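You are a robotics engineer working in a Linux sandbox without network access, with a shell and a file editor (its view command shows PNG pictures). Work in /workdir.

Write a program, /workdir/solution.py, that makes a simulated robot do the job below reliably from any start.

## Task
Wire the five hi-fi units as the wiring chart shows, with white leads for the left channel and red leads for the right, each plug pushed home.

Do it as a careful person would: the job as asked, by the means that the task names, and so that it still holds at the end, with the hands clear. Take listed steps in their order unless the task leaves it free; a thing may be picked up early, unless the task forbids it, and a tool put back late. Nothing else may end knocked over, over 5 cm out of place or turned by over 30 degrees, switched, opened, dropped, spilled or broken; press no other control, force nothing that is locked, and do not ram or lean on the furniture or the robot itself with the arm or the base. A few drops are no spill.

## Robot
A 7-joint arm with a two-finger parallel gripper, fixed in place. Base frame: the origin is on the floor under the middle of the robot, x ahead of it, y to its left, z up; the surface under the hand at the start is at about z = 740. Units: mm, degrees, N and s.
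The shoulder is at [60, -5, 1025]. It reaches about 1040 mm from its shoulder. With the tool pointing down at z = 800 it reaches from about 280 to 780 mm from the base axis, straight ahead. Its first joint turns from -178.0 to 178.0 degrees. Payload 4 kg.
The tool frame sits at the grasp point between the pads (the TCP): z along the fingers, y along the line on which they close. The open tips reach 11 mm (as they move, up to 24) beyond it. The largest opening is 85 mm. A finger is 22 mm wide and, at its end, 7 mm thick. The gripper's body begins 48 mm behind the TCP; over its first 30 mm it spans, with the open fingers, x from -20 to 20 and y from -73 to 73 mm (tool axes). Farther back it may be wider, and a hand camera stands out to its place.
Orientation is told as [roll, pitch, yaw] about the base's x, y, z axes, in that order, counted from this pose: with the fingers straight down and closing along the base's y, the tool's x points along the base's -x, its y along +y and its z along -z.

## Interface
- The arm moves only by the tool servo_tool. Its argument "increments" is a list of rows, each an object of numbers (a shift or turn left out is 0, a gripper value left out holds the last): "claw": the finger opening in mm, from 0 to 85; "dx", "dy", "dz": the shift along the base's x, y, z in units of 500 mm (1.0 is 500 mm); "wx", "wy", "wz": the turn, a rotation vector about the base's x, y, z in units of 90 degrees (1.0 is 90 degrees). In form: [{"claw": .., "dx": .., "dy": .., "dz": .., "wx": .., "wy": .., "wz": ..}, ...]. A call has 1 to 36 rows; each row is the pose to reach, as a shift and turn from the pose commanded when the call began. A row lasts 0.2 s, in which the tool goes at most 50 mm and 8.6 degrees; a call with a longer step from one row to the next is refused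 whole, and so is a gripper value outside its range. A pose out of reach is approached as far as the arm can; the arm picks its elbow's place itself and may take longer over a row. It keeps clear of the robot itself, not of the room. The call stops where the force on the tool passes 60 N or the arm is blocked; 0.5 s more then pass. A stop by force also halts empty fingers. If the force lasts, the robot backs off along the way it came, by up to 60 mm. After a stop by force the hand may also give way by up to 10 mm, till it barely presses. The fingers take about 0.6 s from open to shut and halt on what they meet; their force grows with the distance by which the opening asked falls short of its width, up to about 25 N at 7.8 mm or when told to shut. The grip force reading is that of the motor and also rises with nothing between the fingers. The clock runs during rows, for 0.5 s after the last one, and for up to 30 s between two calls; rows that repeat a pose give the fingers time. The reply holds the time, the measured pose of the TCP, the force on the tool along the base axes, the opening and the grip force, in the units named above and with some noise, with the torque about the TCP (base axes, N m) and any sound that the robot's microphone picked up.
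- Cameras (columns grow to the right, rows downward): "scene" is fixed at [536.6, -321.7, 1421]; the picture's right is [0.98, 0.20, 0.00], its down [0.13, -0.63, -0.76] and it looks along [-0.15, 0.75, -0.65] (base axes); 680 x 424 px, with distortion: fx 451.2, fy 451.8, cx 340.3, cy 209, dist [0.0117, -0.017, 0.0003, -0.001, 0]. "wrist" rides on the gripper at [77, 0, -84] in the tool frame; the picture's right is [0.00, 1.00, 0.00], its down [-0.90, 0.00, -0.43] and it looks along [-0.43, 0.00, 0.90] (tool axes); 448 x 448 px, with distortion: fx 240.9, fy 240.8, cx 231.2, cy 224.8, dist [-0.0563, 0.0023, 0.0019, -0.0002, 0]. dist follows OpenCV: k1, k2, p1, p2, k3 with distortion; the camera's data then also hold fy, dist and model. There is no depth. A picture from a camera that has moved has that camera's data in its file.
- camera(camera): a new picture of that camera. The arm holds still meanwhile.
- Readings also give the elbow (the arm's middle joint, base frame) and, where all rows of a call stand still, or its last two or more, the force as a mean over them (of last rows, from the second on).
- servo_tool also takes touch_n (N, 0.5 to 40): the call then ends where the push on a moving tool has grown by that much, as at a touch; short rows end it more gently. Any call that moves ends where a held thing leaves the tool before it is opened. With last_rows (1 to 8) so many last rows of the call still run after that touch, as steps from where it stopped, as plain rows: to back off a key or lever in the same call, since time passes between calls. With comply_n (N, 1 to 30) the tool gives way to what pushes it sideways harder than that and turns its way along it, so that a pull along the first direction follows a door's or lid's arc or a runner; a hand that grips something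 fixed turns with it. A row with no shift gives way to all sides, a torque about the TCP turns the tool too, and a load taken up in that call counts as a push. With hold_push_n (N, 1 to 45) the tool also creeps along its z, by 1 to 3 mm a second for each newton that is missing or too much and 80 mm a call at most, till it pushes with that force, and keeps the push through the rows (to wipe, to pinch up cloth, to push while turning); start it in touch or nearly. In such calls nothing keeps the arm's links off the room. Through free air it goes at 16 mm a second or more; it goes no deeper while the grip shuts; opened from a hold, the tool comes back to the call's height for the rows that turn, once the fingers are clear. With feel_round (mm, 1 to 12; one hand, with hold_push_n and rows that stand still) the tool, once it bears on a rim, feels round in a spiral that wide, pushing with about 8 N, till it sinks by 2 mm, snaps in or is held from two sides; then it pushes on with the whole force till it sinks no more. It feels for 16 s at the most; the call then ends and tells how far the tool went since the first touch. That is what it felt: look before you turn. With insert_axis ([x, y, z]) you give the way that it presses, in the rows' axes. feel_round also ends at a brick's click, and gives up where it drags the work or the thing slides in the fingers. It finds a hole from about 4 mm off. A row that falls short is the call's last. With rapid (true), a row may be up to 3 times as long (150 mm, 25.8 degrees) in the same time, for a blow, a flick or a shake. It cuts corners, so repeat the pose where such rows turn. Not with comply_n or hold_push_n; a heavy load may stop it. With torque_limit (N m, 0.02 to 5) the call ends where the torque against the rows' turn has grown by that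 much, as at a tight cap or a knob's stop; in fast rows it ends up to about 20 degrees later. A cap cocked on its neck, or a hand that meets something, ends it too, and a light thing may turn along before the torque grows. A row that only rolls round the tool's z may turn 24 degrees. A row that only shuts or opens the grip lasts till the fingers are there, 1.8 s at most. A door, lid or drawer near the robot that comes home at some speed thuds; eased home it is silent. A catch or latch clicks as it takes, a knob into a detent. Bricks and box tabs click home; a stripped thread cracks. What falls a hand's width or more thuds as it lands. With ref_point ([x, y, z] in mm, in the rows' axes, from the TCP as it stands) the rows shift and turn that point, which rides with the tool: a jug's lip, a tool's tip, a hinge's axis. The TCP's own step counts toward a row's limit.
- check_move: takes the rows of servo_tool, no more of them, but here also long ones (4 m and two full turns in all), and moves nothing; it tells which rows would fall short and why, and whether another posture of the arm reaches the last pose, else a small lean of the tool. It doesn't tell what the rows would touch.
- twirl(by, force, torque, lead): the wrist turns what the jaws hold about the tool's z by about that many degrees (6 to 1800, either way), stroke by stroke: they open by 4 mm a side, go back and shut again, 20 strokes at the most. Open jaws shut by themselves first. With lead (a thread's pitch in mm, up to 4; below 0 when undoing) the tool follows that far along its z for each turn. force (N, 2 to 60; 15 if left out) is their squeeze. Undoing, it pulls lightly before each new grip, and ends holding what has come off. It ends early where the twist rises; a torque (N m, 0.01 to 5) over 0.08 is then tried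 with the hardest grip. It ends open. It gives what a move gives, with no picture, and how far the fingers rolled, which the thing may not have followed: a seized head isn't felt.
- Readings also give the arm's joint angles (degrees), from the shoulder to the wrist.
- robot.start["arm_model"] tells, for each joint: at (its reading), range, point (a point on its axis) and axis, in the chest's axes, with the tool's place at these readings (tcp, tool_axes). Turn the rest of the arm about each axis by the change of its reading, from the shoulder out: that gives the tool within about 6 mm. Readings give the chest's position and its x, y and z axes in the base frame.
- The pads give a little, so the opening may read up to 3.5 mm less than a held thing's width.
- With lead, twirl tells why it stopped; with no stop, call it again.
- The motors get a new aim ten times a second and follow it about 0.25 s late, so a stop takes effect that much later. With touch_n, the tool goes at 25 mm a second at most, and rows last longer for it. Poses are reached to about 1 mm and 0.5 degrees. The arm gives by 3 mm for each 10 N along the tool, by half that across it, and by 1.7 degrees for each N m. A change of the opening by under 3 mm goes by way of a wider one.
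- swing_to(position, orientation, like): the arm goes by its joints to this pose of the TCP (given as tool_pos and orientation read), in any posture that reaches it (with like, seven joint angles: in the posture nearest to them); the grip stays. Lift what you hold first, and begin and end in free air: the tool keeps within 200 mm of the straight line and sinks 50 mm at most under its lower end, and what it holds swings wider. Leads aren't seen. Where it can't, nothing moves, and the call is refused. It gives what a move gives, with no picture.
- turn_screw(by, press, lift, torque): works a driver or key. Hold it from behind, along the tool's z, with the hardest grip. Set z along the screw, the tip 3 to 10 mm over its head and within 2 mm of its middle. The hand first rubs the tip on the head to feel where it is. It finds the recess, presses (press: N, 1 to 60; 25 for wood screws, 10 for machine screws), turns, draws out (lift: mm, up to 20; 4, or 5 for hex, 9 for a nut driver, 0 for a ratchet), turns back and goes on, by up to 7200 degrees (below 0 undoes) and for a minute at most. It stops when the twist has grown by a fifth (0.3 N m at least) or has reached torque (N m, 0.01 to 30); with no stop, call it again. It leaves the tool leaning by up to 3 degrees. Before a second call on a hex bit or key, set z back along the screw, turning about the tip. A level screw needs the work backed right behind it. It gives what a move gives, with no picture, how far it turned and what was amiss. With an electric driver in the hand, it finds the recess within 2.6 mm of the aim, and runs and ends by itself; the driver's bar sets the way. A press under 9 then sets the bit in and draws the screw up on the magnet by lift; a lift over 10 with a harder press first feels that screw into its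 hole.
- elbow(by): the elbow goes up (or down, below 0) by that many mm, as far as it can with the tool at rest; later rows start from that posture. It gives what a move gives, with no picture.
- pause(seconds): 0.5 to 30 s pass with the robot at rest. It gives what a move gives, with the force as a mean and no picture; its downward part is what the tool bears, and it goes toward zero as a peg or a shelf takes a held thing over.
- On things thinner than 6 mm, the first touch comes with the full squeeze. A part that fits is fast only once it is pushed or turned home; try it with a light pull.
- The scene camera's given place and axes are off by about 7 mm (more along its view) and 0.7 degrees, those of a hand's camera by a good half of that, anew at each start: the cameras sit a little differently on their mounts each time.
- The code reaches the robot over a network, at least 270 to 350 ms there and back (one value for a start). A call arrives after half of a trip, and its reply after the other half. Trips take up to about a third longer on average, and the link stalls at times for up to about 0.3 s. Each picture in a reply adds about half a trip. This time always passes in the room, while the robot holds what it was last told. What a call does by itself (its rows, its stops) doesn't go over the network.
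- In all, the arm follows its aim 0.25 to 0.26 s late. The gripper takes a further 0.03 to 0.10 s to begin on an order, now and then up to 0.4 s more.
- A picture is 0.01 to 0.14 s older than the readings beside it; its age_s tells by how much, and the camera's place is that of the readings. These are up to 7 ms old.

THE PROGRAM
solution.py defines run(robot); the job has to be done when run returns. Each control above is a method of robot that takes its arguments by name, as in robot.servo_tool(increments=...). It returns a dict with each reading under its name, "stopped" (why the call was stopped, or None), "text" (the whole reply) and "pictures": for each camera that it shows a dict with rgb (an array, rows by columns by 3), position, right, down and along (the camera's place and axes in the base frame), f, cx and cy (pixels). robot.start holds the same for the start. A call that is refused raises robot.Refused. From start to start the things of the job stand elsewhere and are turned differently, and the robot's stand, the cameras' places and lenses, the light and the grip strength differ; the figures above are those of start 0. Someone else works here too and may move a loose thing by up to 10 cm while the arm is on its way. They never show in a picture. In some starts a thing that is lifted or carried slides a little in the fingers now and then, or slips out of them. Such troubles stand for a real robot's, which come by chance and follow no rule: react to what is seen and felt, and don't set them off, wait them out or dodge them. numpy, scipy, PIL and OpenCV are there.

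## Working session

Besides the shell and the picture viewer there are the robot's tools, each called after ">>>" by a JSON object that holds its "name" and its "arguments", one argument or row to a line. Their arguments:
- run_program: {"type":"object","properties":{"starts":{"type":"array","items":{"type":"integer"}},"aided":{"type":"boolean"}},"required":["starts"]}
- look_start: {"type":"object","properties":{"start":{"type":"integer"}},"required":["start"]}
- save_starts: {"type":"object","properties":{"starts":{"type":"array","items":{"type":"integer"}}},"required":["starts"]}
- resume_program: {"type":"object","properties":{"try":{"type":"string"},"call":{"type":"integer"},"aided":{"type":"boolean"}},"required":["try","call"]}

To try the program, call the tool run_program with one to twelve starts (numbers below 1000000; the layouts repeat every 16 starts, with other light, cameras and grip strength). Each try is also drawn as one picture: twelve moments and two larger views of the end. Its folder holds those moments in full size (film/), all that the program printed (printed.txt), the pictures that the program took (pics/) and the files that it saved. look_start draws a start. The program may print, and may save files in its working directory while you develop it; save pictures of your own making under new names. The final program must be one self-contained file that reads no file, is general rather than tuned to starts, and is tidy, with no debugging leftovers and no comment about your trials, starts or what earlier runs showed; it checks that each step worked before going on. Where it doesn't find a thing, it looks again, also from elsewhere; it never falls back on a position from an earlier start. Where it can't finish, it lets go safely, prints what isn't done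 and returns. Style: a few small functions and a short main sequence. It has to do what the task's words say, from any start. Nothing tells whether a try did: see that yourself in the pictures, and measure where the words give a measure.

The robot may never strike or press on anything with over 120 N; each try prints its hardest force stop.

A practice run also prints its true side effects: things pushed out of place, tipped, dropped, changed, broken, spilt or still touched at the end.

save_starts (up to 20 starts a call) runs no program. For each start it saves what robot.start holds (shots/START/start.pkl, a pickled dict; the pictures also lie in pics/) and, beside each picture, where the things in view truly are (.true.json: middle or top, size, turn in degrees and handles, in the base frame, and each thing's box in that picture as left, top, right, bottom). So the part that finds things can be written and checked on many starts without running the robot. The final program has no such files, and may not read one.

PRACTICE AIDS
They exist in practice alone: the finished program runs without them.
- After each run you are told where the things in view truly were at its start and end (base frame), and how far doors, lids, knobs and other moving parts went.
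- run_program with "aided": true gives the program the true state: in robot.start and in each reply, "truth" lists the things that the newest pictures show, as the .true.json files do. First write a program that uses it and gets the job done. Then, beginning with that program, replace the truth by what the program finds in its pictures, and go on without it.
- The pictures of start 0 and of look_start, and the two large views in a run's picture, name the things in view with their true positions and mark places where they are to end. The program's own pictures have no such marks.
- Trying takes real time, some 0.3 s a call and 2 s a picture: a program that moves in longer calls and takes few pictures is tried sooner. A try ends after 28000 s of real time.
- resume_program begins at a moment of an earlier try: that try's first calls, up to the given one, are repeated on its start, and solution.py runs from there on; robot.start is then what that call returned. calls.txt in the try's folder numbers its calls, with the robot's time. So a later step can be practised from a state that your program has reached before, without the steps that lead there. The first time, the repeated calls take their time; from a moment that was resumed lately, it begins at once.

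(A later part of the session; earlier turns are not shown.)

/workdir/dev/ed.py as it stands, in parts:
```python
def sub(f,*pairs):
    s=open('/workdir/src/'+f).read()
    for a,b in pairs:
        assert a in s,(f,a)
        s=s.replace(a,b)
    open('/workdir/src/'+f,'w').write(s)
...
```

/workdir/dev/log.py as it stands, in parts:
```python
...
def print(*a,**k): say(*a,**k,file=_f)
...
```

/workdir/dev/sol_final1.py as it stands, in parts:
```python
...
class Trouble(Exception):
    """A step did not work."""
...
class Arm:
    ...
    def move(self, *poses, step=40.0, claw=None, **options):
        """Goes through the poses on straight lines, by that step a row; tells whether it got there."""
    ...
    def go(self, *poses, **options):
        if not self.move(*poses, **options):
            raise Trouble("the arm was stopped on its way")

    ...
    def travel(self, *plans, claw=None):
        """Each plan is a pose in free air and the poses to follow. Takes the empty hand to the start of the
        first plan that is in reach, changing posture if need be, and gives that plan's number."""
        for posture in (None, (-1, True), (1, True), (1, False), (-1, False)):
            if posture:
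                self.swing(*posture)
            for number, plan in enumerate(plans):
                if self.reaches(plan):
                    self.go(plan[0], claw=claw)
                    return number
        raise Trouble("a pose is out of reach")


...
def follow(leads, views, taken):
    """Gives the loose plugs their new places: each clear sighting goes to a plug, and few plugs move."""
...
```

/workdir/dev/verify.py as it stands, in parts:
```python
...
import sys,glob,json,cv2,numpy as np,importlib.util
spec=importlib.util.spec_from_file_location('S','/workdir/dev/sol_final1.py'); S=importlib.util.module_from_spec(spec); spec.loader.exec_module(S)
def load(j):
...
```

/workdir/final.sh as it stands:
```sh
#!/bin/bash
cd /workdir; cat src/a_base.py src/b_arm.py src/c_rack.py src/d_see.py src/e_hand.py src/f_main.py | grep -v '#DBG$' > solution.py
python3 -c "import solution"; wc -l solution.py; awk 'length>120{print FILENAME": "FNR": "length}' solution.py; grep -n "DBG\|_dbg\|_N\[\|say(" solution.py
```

View /workdir/pics/v022a.png

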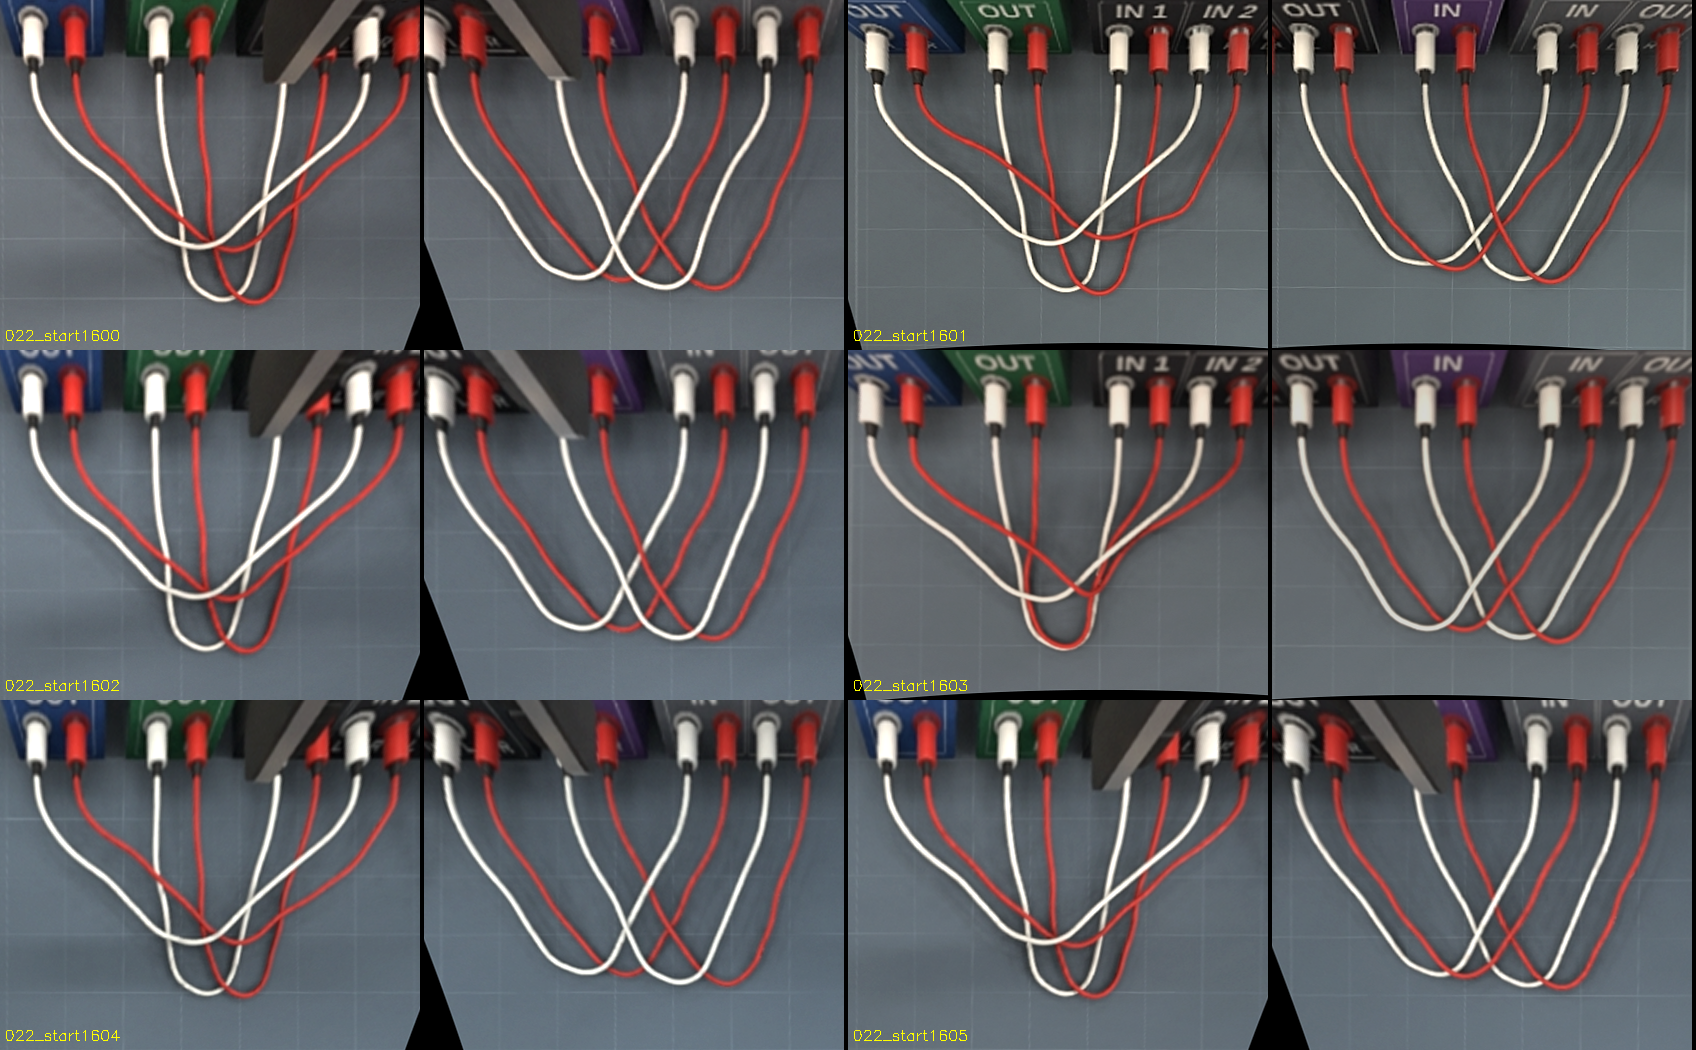

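View /workdir/pics/v022b.png

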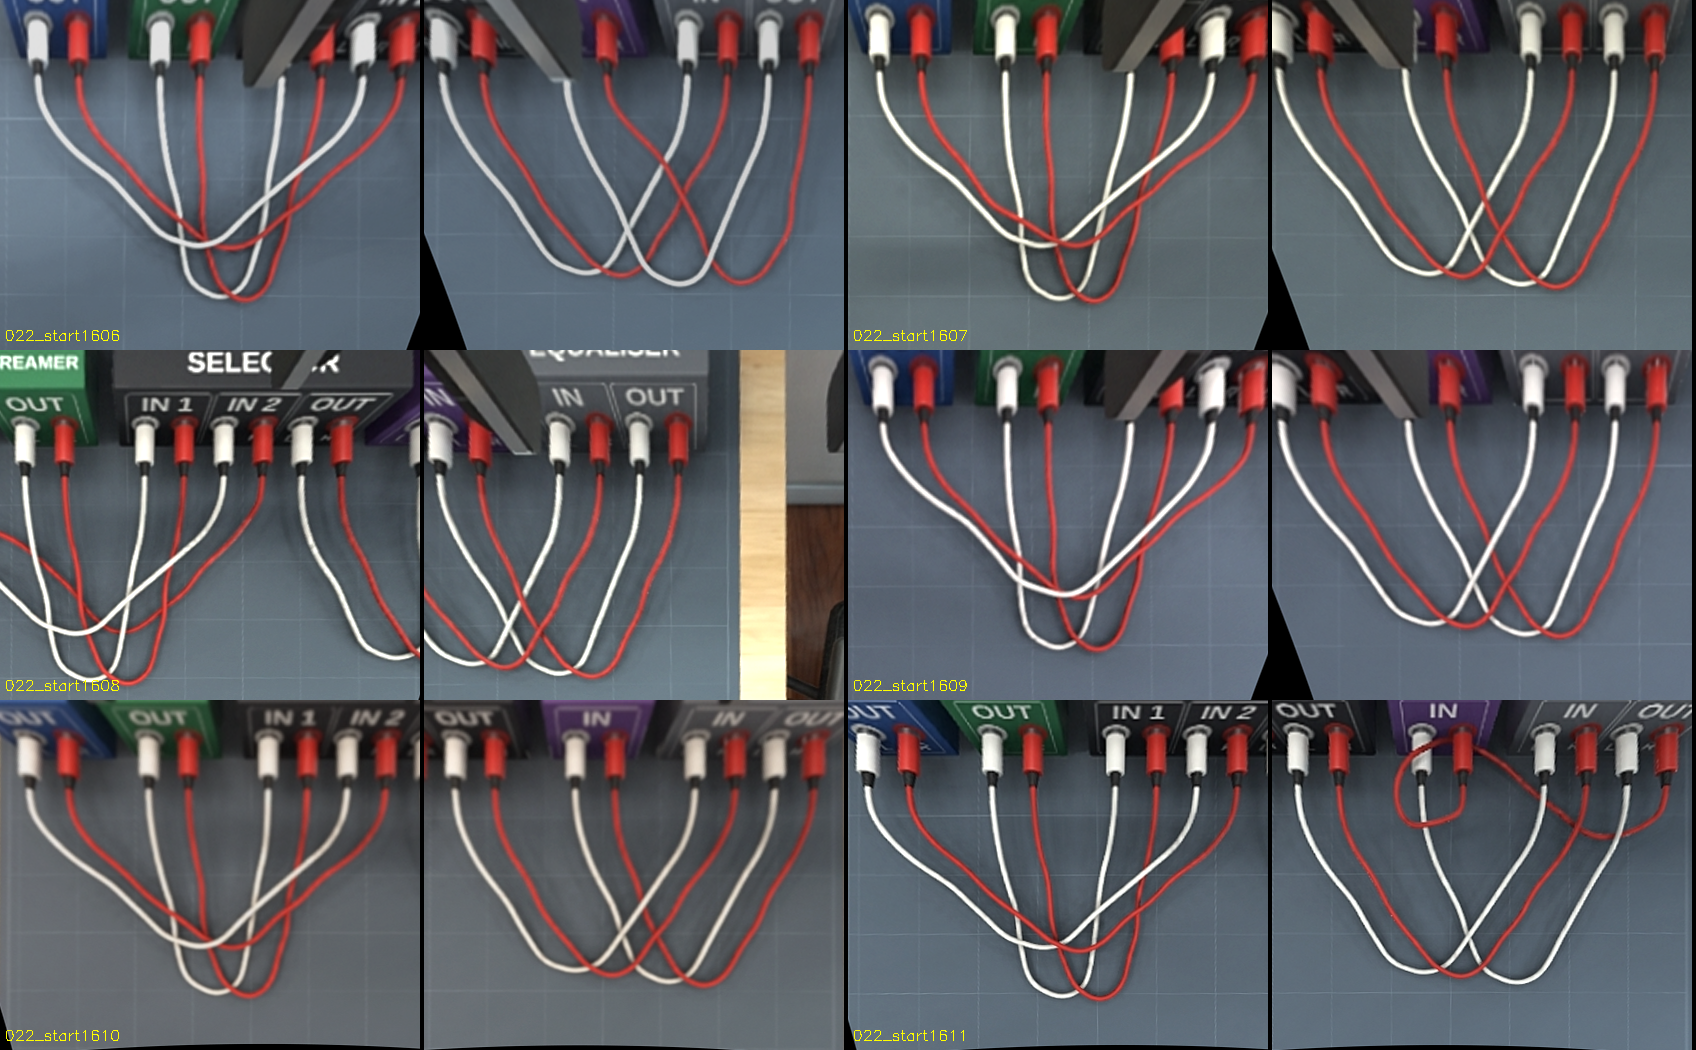

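```bash
cd /workdir && cat > /tmp/b.py <<'EOF'
import sys,glob,json,cv2,numpy as np
ims=[]
for s in range(1600,1612):
    js=sorted(glob.glob(f'/workdir/runs/022_start{s}/pics/*_wrist.png'),key=lambda j:int(j.split('/')[-1].split('_')[0]))
    im=cv2.imread(js[-2])[::-1,::-1][95:255].copy(); im=cv2.resize(im,None,fx=1.3,fy=1.3,interpolation=cv2.INTER_CUBIC); cv2.putText(im,str(s),(4,200),0,.5,(0,255,255),1); ims.append(im)
cv2.imwrite('/workdir/pics/mid.png',np.vstack([np.hstack(ims[i:i+3]) for i in range(0,12,3)]))
for s in (1601,1602,1604,1606,1611):
    L=[l.split() for l in open(f'/workdir/runs/022_start{s}/calls.txt') if l[0].isdigit()]
    t=''.join({'servo_tool':'s','camera':'C','check_move':'k','swing_to':'W'}[l[3]] for l in L)
    import re
    print(s,L[0][0],[(m.start(),t[max(0,m.start()-22):m.start()]) for m in re.finditer(r'(k+sC){7,}',t)])
EOF
python3 /tmp/b.py
```

```text
1601 1 [(2, 'sW'), (102, 'ksCksCksCksCksssssCsss'), (136, 'ksCksCksCksCksssssCsss'), (190, 'sksCksCksCksCkssssCsss'), (225, 'sCksCksCksCkssssssCsss'), (259, 'CksCksCksCksCkssssCsss'), (292, 'CksCksCksCksCkssssCsss'), (326, 'CksCksCksCksCkssssssss'), (358, 'sCksCksCksCksCksssssss'), (390, 'sCksCksCksCksCksssssss'), (423, 'CksCksCksCksCkssssCsss'), (457, 'ksCksCksCksCksssssCsss'), (490, 'CksCksCksCksCkssssCsss'), (524, 'ksCksCksCksCksssssCsss'), (555, 'ksCksCksCksCksCkssssss'), (590, 'sCksCksCksCkssssssCsss'), (647, 'ksCksCksCksCksCksCksss'), (680, 'CksCksCksCksCkssssCsss'), (713, 'CksCksCksCksCkssssCsss')]
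1602 1 [(2, 'sW'), (184, 'sCsssksCksCksCksCkssss')]
1604 1 [(2, 'sW'), (248, 'sCsssksCksCksCksCkssss'), (473, 'ksCksCksCksCksssssssss'), (548, 'ssksCksCksCksCksssssss')]
1606 1 [(2, 'sW'), (307, 'sssksCksCksCksCkssssss'), (534, 'ssCssCssCssCssCsssssss')]
1611 1 [(2, 'sW'), (466, 'ssCssCssCssCssCsssssss'), (523, 'sCksCksCksCkssssssCsss'), (555, 'sCksCksCksCksCksssssss'), (610, 'ksCksCksCksCksssssCsss'), (644, 'ksCksCksCksCksssssCsss'), (677, 'CksCksCksCksCkssssCsss')]
```

View /workdir/pics/mid.png

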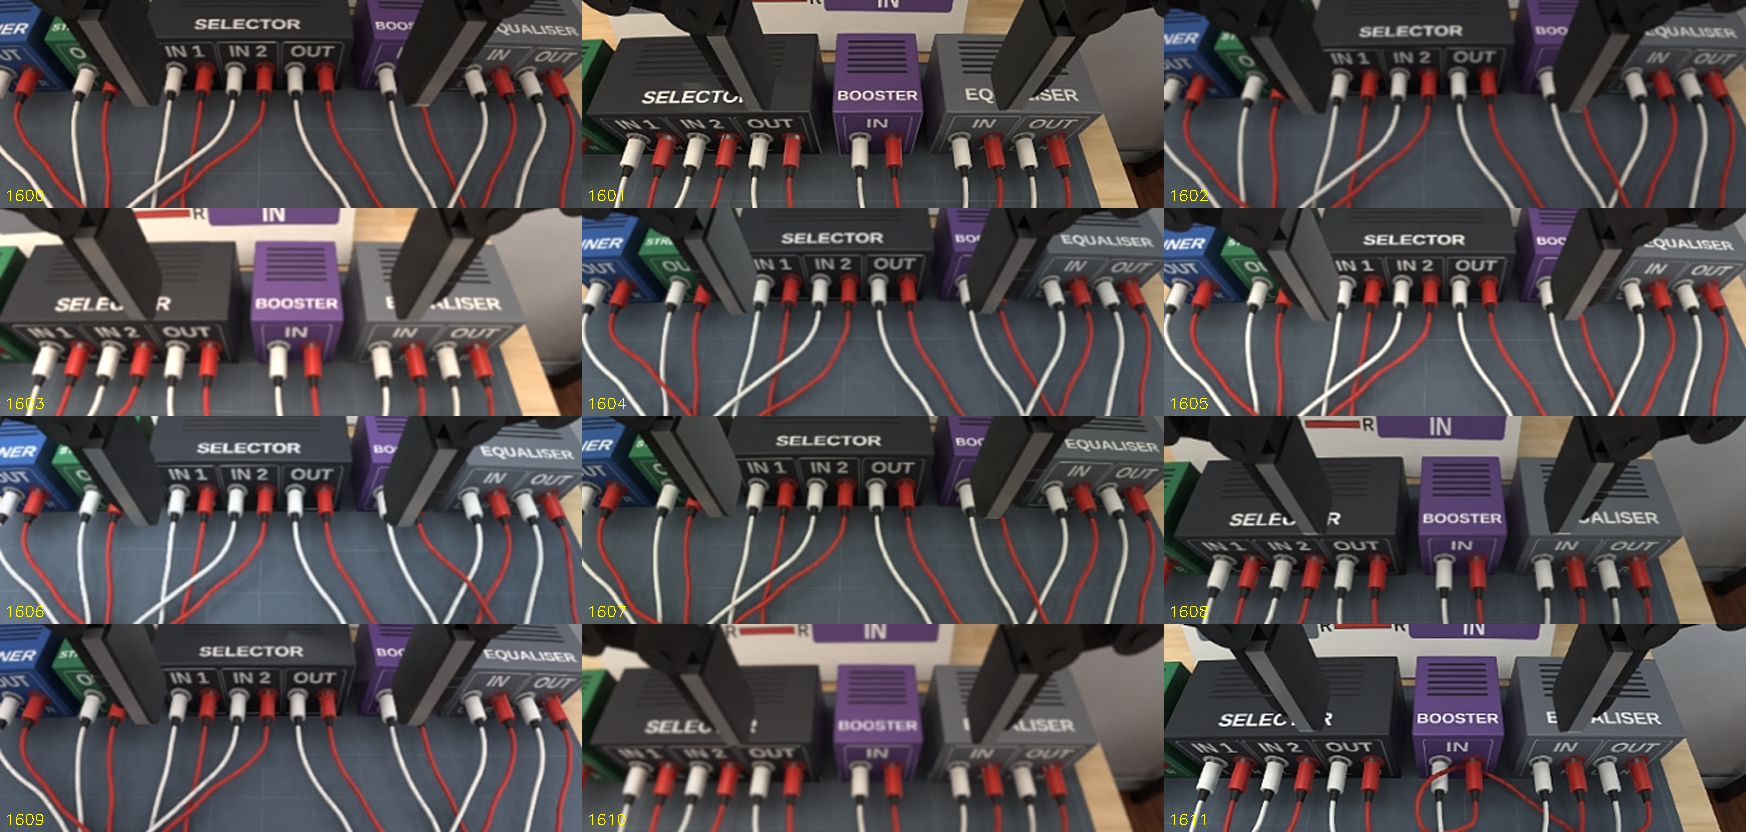

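```bash
cd /workdir && cat > dev/around.py <<'EOF'
import sys,glob,json,cv2,numpy as np
# around.py out run:from:to ...
ims=[]
for a in sys.argv[2:]:
    r,i,j=a.split(':'); i,j=int(i),int(j)
    L=[l.split() for l in open(f'/workdir/runs/{r}/calls.txt') if l[0].isdigit()]
    cams=[int(l[0]) for l in L if l[3]=='camera']
    js=sorted(glob.glob(f'/workdir/runs/{r}/pics/*_wrist.png'),key=lambda j:int(j.split('/')[-1].split('_')[0]))[-len(cams):]
    print(r,len(cams),len(js),[(l[0],l[1],l[3][:3]) for l in L if i<=int(l[0])<=j])
    for c,f in zip(cams,js):
        if i<=c<=j:
            im=cv2.imread(f)[::-1,::-1][60:400,60:380].copy(); cv2.putText(im,f'{r[-4:]} #{c}',(4,14),0,.5,(0,255,255),1); ims.append(im)
while len(ims)%5: ims.append(ims[0]*0)
cv2.imwrite('/workdir/pics/'+sys.argv[1],np.vstack([np.hstack(ims[i:i+5]) for i in range(0,len(ims),5)]))
EOF
python3 dev/around.py ar1.png 022_start1606:503:538 022_start1611:435:470
```

```text
022_start1606 150 150 [('503', '949.6', 'ser'), ('504', '949.9', 'cam'), ('505', '951.5', 'che'), ('506', '953.7', 'ser'), ('507', '957.5', 'ser'), ('508', '960.6', 'ser'), ('509', '962.0', 'ser'), ('510', '966.9', 'ser'), ('511', '970.1', 'ser'), ('512', '970.4', 'cam'), ('513', '974.6', 'ser'), ('514', '978.5', 'ser'), ('515', '978.8', 'cam'), ('516', '984.2', 'ser'), ('517', '988.1', 'ser'), ('518', '988.4', 'cam'), ('519', '994.0', 'ser'), ('520', '997.8', 'ser'), ('521', '998.2', 'cam'), ('522', '1003.6', 'ser'), ('523', '1007.5', 'ser'), ('524', '1007.8', 'cam'), ('525', '1012.9', 'ser'), ('526', '1016.7', 'ser'), ('527', '1017.0', 'cam'), ('528', '1022.7', 'ser'), ('529', '1026.6', 'ser'), ('530', '1034.6', 'ser'), ('531', '1039.7', 'ser'), ('532', '1041.5', 'ser'), ('533', '1042.9', 'ser'), ('534', '1048.0', 'ser'), ('535',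 '1048.3', 'che'), ('536', '1050.0', 'ser'), ('537', '1050.3', 'cam'), ('538', '1050.8', 'che')]
022_start1611 166 166 [('435', '828.8', 'cam'), ('436', '831.2', 'che'), ('437', '836.1', 'ser'), ('438', '836.5', 'cam'), ('439', '837.7', 'che'), ('440', '839.8', 'ser'), ('441', '843.7', 'ser'), ('442', '845.1', 'ser'), ('443', '850.6', 'ser'), ('444', '851.0', 'cam'), ('445', '856.0', 'ser'), ('446', '858.8', 'ser'), ('447', '859.3', 'cam'), ('448', '861.0', 'ser'), ('449', '863.5', 'ser'), ('450', '863.9', 'cam'), ('451', '865.5', 'ser'), ('452', '868.0', 'ser'), ('453', '868.4', 'cam'), ('454', '870.1', 'ser'), ('455', '872.4', 'ser'), ('456', '872.8', 'cam'), ('457', '874.5', 'ser'), ('458', '876.6', 'ser'), ('459', '877.0', 'cam'), ('460', '878.8', 'ser'), ('461', '881.0', 'ser'), ('462', '889.1', 'ser'), ('463', '891.9', 'ser'), ('464', '893.5', 'ser'), ('465', '895.0', 'ser'), ('466', '899.7', 'ser'), ('467', '900.0', 'che'), ('468', '901.7', 'ser'), ('469', '902.1', 'cam'), ('470', '902.7', 'che')]
```

View /workdir/pics/ar1.png

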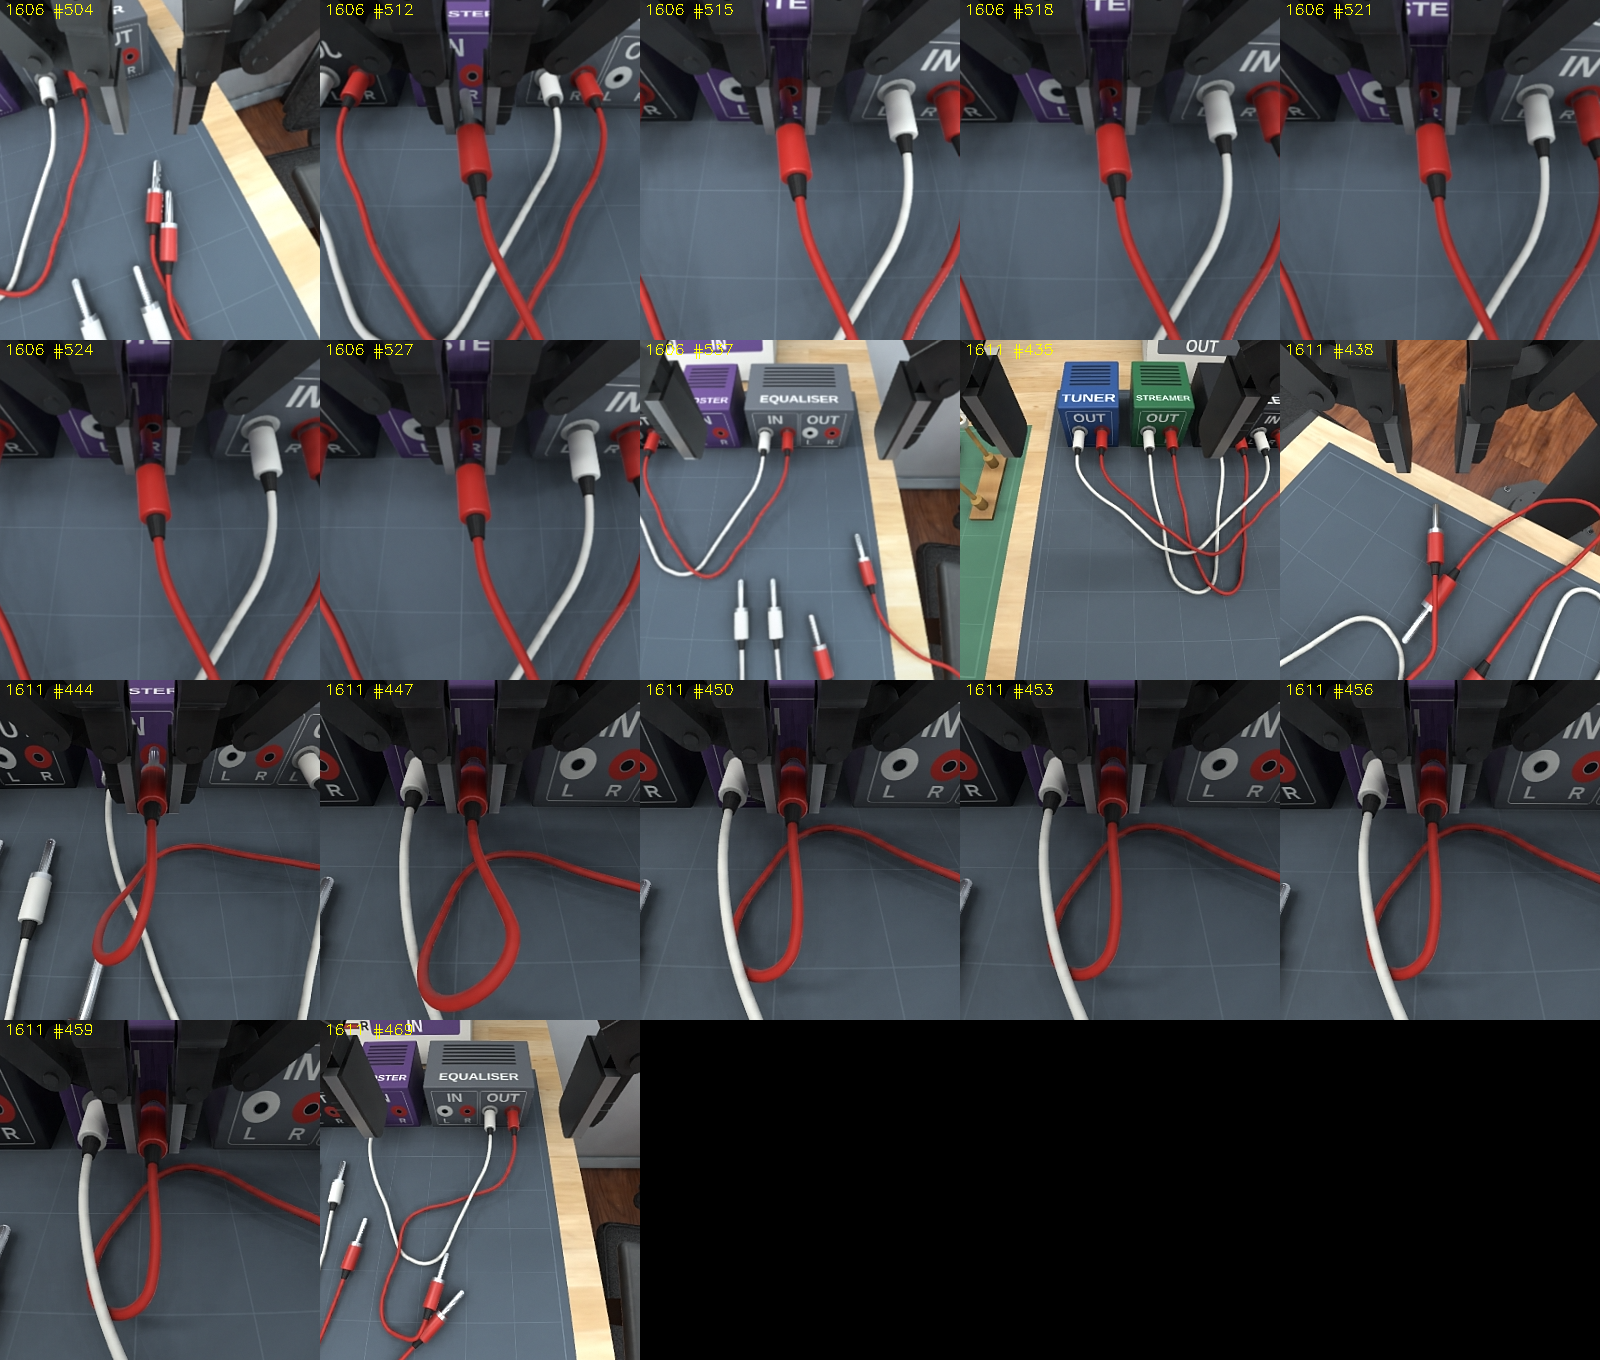

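```bash
cd /workdir && python3 dev/around.py ar2.png 022_start1601:541:562 022_start1601:628:653 022_start1604:458:478 022_start1604:536:552 | cut -c1-900
```

```text
022_start1601 193 193 [('541', '908.1', 'ser'), ('542', '908.5', 'cam'), ('543', '909.0', 'che'), ('544', '911.3', 'ser'), ('545', '911.6', 'cam'), ('546', '917.0', 'che'), ('547', '920.2', 'ser'), ('548', '920.5', 'cam'), ('549', '921.9', 'che'), ('550', '924.6', 'ser'), ('551', '928.4', 'ser'), ('552', '931.3', 'ser'), ('553', '932.7', 'ser'), ('554', '934.2', 'ser'), ('555', '939.2', 'ser'), ('556', '939.5', 'che'), ('557', '941.2', 'ser'), ('558', '941.5', 'cam'), ('559', '942.1', 'che'), ('560', '944.3', 'ser'), ('561', '944.6', 'cam'), ('562', '945.1', 'che')]
022_start1601 193 193 [('628', '1052.9', 'cam'), ('629', '1053.4', 'che'), ('630', '1056.4', 'ser'), ('631', '1056.8', 'cam'), ('632', '1057.3', 'che'), ('633', '1059.5', 'ser'), ('634', '1059.9', 'cam'), ('635', '1060.5', 'che'), ('636', '1062.1', 'ser'), ('637', '1062.5', 'cam'), ('638', '1063.0', 'che'), ('639', '1065.6', 'ser'), ('640', '1065.9', 'cam'), ('641', '1066.5', 'che'), ('642', '1068.5', 'ser'), ('643', '1068.8', 'cam'), ('644', '1069.4', 'che'), ('645', '1071.6', 'ser'), ('646', '1073.5', 'ser'), ('647', '1074.6', 'ser'), ('648', '1074.9', 'che'), ('649', '1077.0', 'ser'), ('650', '1077.3', 'cam'), ('651', '1077.9', 'che'), ('652', '1079.9', 'ser'), ('653', '1080.2', 'cam')]
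022_start1604 146 146 [('458', '882.2', 'che'), ('459', '884.5', 'ser'), ('460', '885.0', 'cam'), ('461', '888.1', 'che'), ('462', '891.6', 'ser'), ('463', '892.0', 'cam'), ('464', '893.4', 'che'), ('465', '895.6', 'ser'), ('466', '899.4', 'ser'), ('467', '900.5', 'ser'), ('468', '902.1', 'ser'), ('469', '905.1', 'ser'), ('470', '911.2', 'ser'), ('471', '914.7', 'ser'), ('472', '916.1', 'ser'), ('473', '918.4', 'ser'), ('474', '918.8', 'che'), ('475', '920.6', 'ser'), ('476', '921.1', 'cam'), ('477', '921.7', 'che'), ('478', '924.0', 'ser')]
022_start1604 146 146 [('536', '1028.5', 'ser'), ('537', '1029.0', 'cam'), ('538', '1031.4', 'che'), ('539', '1035.6', 'ser'), ('540', '1036.0', 'cam'), ('541', '1037.1', 'che'), ('542', '1040.0', 'ser'), ('543', '1044.1', 'ser'), ('544', '1047.2', 'ser'), ('545', '1048.7', 'ser'), ('546', '1050.9', 'ser'), ('547', '1057.0', 'ser'), ('548', '1061.7', 'ser'), ('549', '1062.1', 'che'), ('550', '1064.1', 'ser'), ('551', '1064.4', 'cam'), ('552', '1065.0', 'che')]
```

View /workdir/pics/ar2.png

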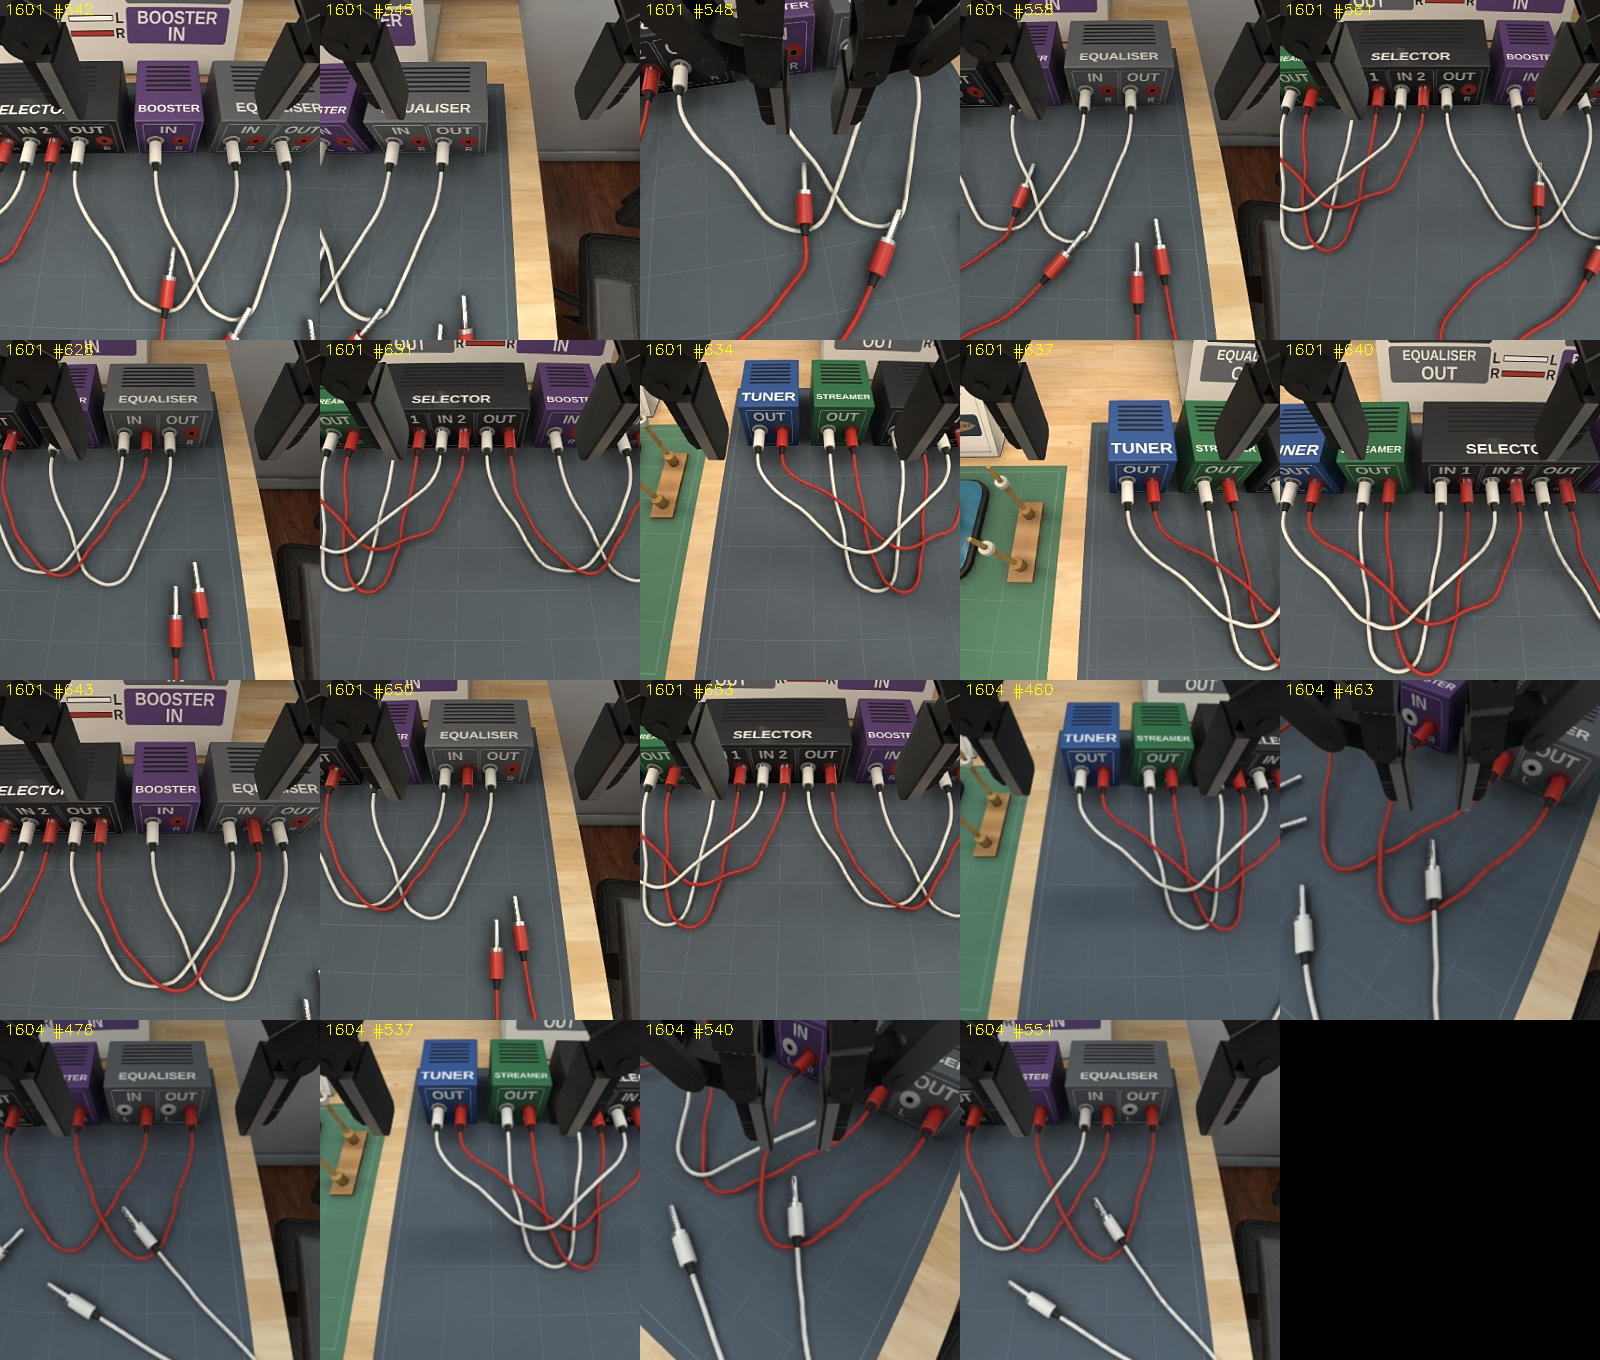

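```bash
cd /workdir && printf 'def run(robot):\n    print(robot.start["stopped"])\n    print(robot.start["text"])\n' > solution.py
```

```text
(no output)
```

>>> {"name": "resume_program", "arguments": {
  "try": "022_start1601",
  "call": 645
}}

```text
start 1601: the program ran to its end; ended at 1054 s after 0 calls; force stops 0; side effects: none; picture: runs/023_start1601/film.png
truly, at the start (base frame, mm): white jack lead middle [340.0, 245.0, 743.0]; white jack plug middle [424.0, 337.0, 747.0], turned 128.0 degrees; white jack plug middle [449.0, 306.0, 747.0], turned 128.0 degrees; red jack lead middle [430.0, 208.0, 743.0]; red jack plug middle [504.0, 308.0, 747.0], turned 134.0 degrees; red jack plug middle [532.0, 279.0, 747.0], turned 134.0 degrees; white jack lead middle [186.0, 297.0, 743.0]; white jack plug middle [265.0, 394.0, 747.0], turned 131.0 degrees; white jack plug middle [292.0, 364.0, 747.0], turned 131.0 degrees; red jack lead middle [307.0, 349.0, 743.0]; red jack plug middle [373.0, 457.0, 747.0], turned 124.0 degrees; red jack plug middle [395.0, 423.0, 747.0], turned 124.0 degrees; white jack lead middle [514.0, 149.0, 744.0]; white jack plug middle [578.0, 263.0, 747.0], turned 143.0 degrees; white jack plug middle [602.0, 227.0, 747.0], turned 144.0 degrees; red jack lead middle [540.0, 102.0, 744.0]
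truly, at the end (base frame, mm): white jack lead middle [397.0, 330.0, 758.0]; white jack plug middle [452.0, 446.0, 774.0], turned 135.0 degrees; white jack plug middle [516.0, 382.0, 774.0], turned 135.0 degrees; red jack lead middle [430.0, 208.0, 743.0]; red jack plug middle [504.0, 308.0, 747.0], turned 134.0 degrees; red jack plug middle [532.0, 279.0, 747.0], turned 134.0 degrees; white jack lead middle [167.0, 307.0, 742.0]; white jack plug middle [265.0, 392.0, 747.0], turned 125.0 degrees; white jack plug middle [276.0, 352.0, 748.0], turned 123.0 degrees; red jack lead middle [248.0, 299.0, 743.0]; red jack plug middle [345.0, 397.0, 747.0], turned 118.0 degrees; red jack plug middle [326.0, 360.0, 747.0], turned 128.0 degrees; white jack lead middle [514.0, 150.0, 744.0]; white jack plug middle [578.0, 263.0, 747.0], turned 143.0 degrees; white jack plug middle [603.0, 229.0, 747.0], turned 144.0 degrees; red jack lead middle [539.0, 103.0, 744.0]
None
time_s: 1053.4
tool_pos: [758.4, 67.9, 942.4]
orientation: [-0.4, -0.3, 45.0]
contact_force: [0.5, 0.6, 0.4]
torque: [-0.03, 0.01, 0.02]
finger_gap: 85.2
gripper_force: 0.0
joint angles: [5.6, 72.6, -56.0, 1.1, -124.2, -106.3, 38.4]
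elbow: [460.5, 31.6, 1157.3]
out of reach, approached as far as the arm can: row 5 (row 5: joint 4 at its end (1 is at the shoulder); short by 10.0 mm and 0.0 degrees)
joints allow a turn about the tool's z of: [210.0, -130.0]
chest position: [0.0, 0.0, 1024.8]
chest axes: [[1.0, 0.0, 0.0], [0.0, 1.0, 0.0], [0.0, 0.0, 1.0]]
```

```bash
cd /workdir && cp dev/sol_final1.py solution.py && md5sum solution.py
```

```text
dce64b592541cdf8df3e19e21def696c  solution.py
```

```bash
cd /workdir && grep -c "seats.*None" runs/01[89]*/log.txt | tr '\n' ' '; echo; for r in runs/02[01]_*; do grep -E "seats.*None|Trying" $r/log.txt | awk -v r=$r '/seats/{ if(!t) print r": unexplained", $0; t=0; next} {t=1}'; done
cat > /tmp/e4.py <<'EOF'
import sys; sys.path.insert(0,'/workdir/dev')
from ed import *
sub('b_arm.py',('''        """Each plan is a pose in free air and the poses to follow. Takes the empty hand to the start of the
        first plan that is in reach, changing posture if need be, and gives that plan's number."""
''','''        """Each plan is a pose in free air and the poses to follow. Takes the empty hand as near as it gets to the
        start of the first plan that is in reach, changing posture if need be, and gives that plan's number."""
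'''),('''                    self.go(plan[0], claw=claw)
                    return number
''','''                    self.move(plan[0], claw=claw)
                    if self.reading["stopped"]:
                        raise Trouble("the arm was stopped on its way")
                    return number
'''))
EOF
python3 /tmp/e4.py; ./final.sh; diff dev/sol_final1.py solution.py; cp solution.py dev/sol_final2.py; md5sum solution.py
```

```text
runs/018_start10/log.txt:0 runs/018_start2/log.txt:0 runs/018_start3/log.txt:0 runs/018_start9/log.txt:0 runs/019_start32/log.txt:0 runs/019_start33/log.txt:0 runs/019_start36/log.txt:0 runs/019_start37/log.txt:0 runs/019_start38/log.txt:0 runs/019_start40/log.txt:0 runs/019_start43/log.txt:0 runs/019_start46/log.txt:0 
1012 solution.py
212,213c212,213
<         """Each plan is a pose in free air and the poses to follow. Takes the empty hand to the start of the
<         first plan that is in reach, changing posture if need be, and gives that plan's number."""
---
>         """Each plan is a pose in free air and the poses to follow. Takes the empty hand as near as it gets to the
>         start of the first plan that is in reach, changing posture if need be, and gives that plan's number."""
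219c219,221
<                     self.go(plan[0], claw=claw)
---
>                     self.move(plan[0], claw=claw)
>                     if self.reading["stopped"]:
>                         raise Trouble("the arm was stopped on its way")
b0bf8d4e91905bdd0ce18733db4fa6b3  solution.py
```

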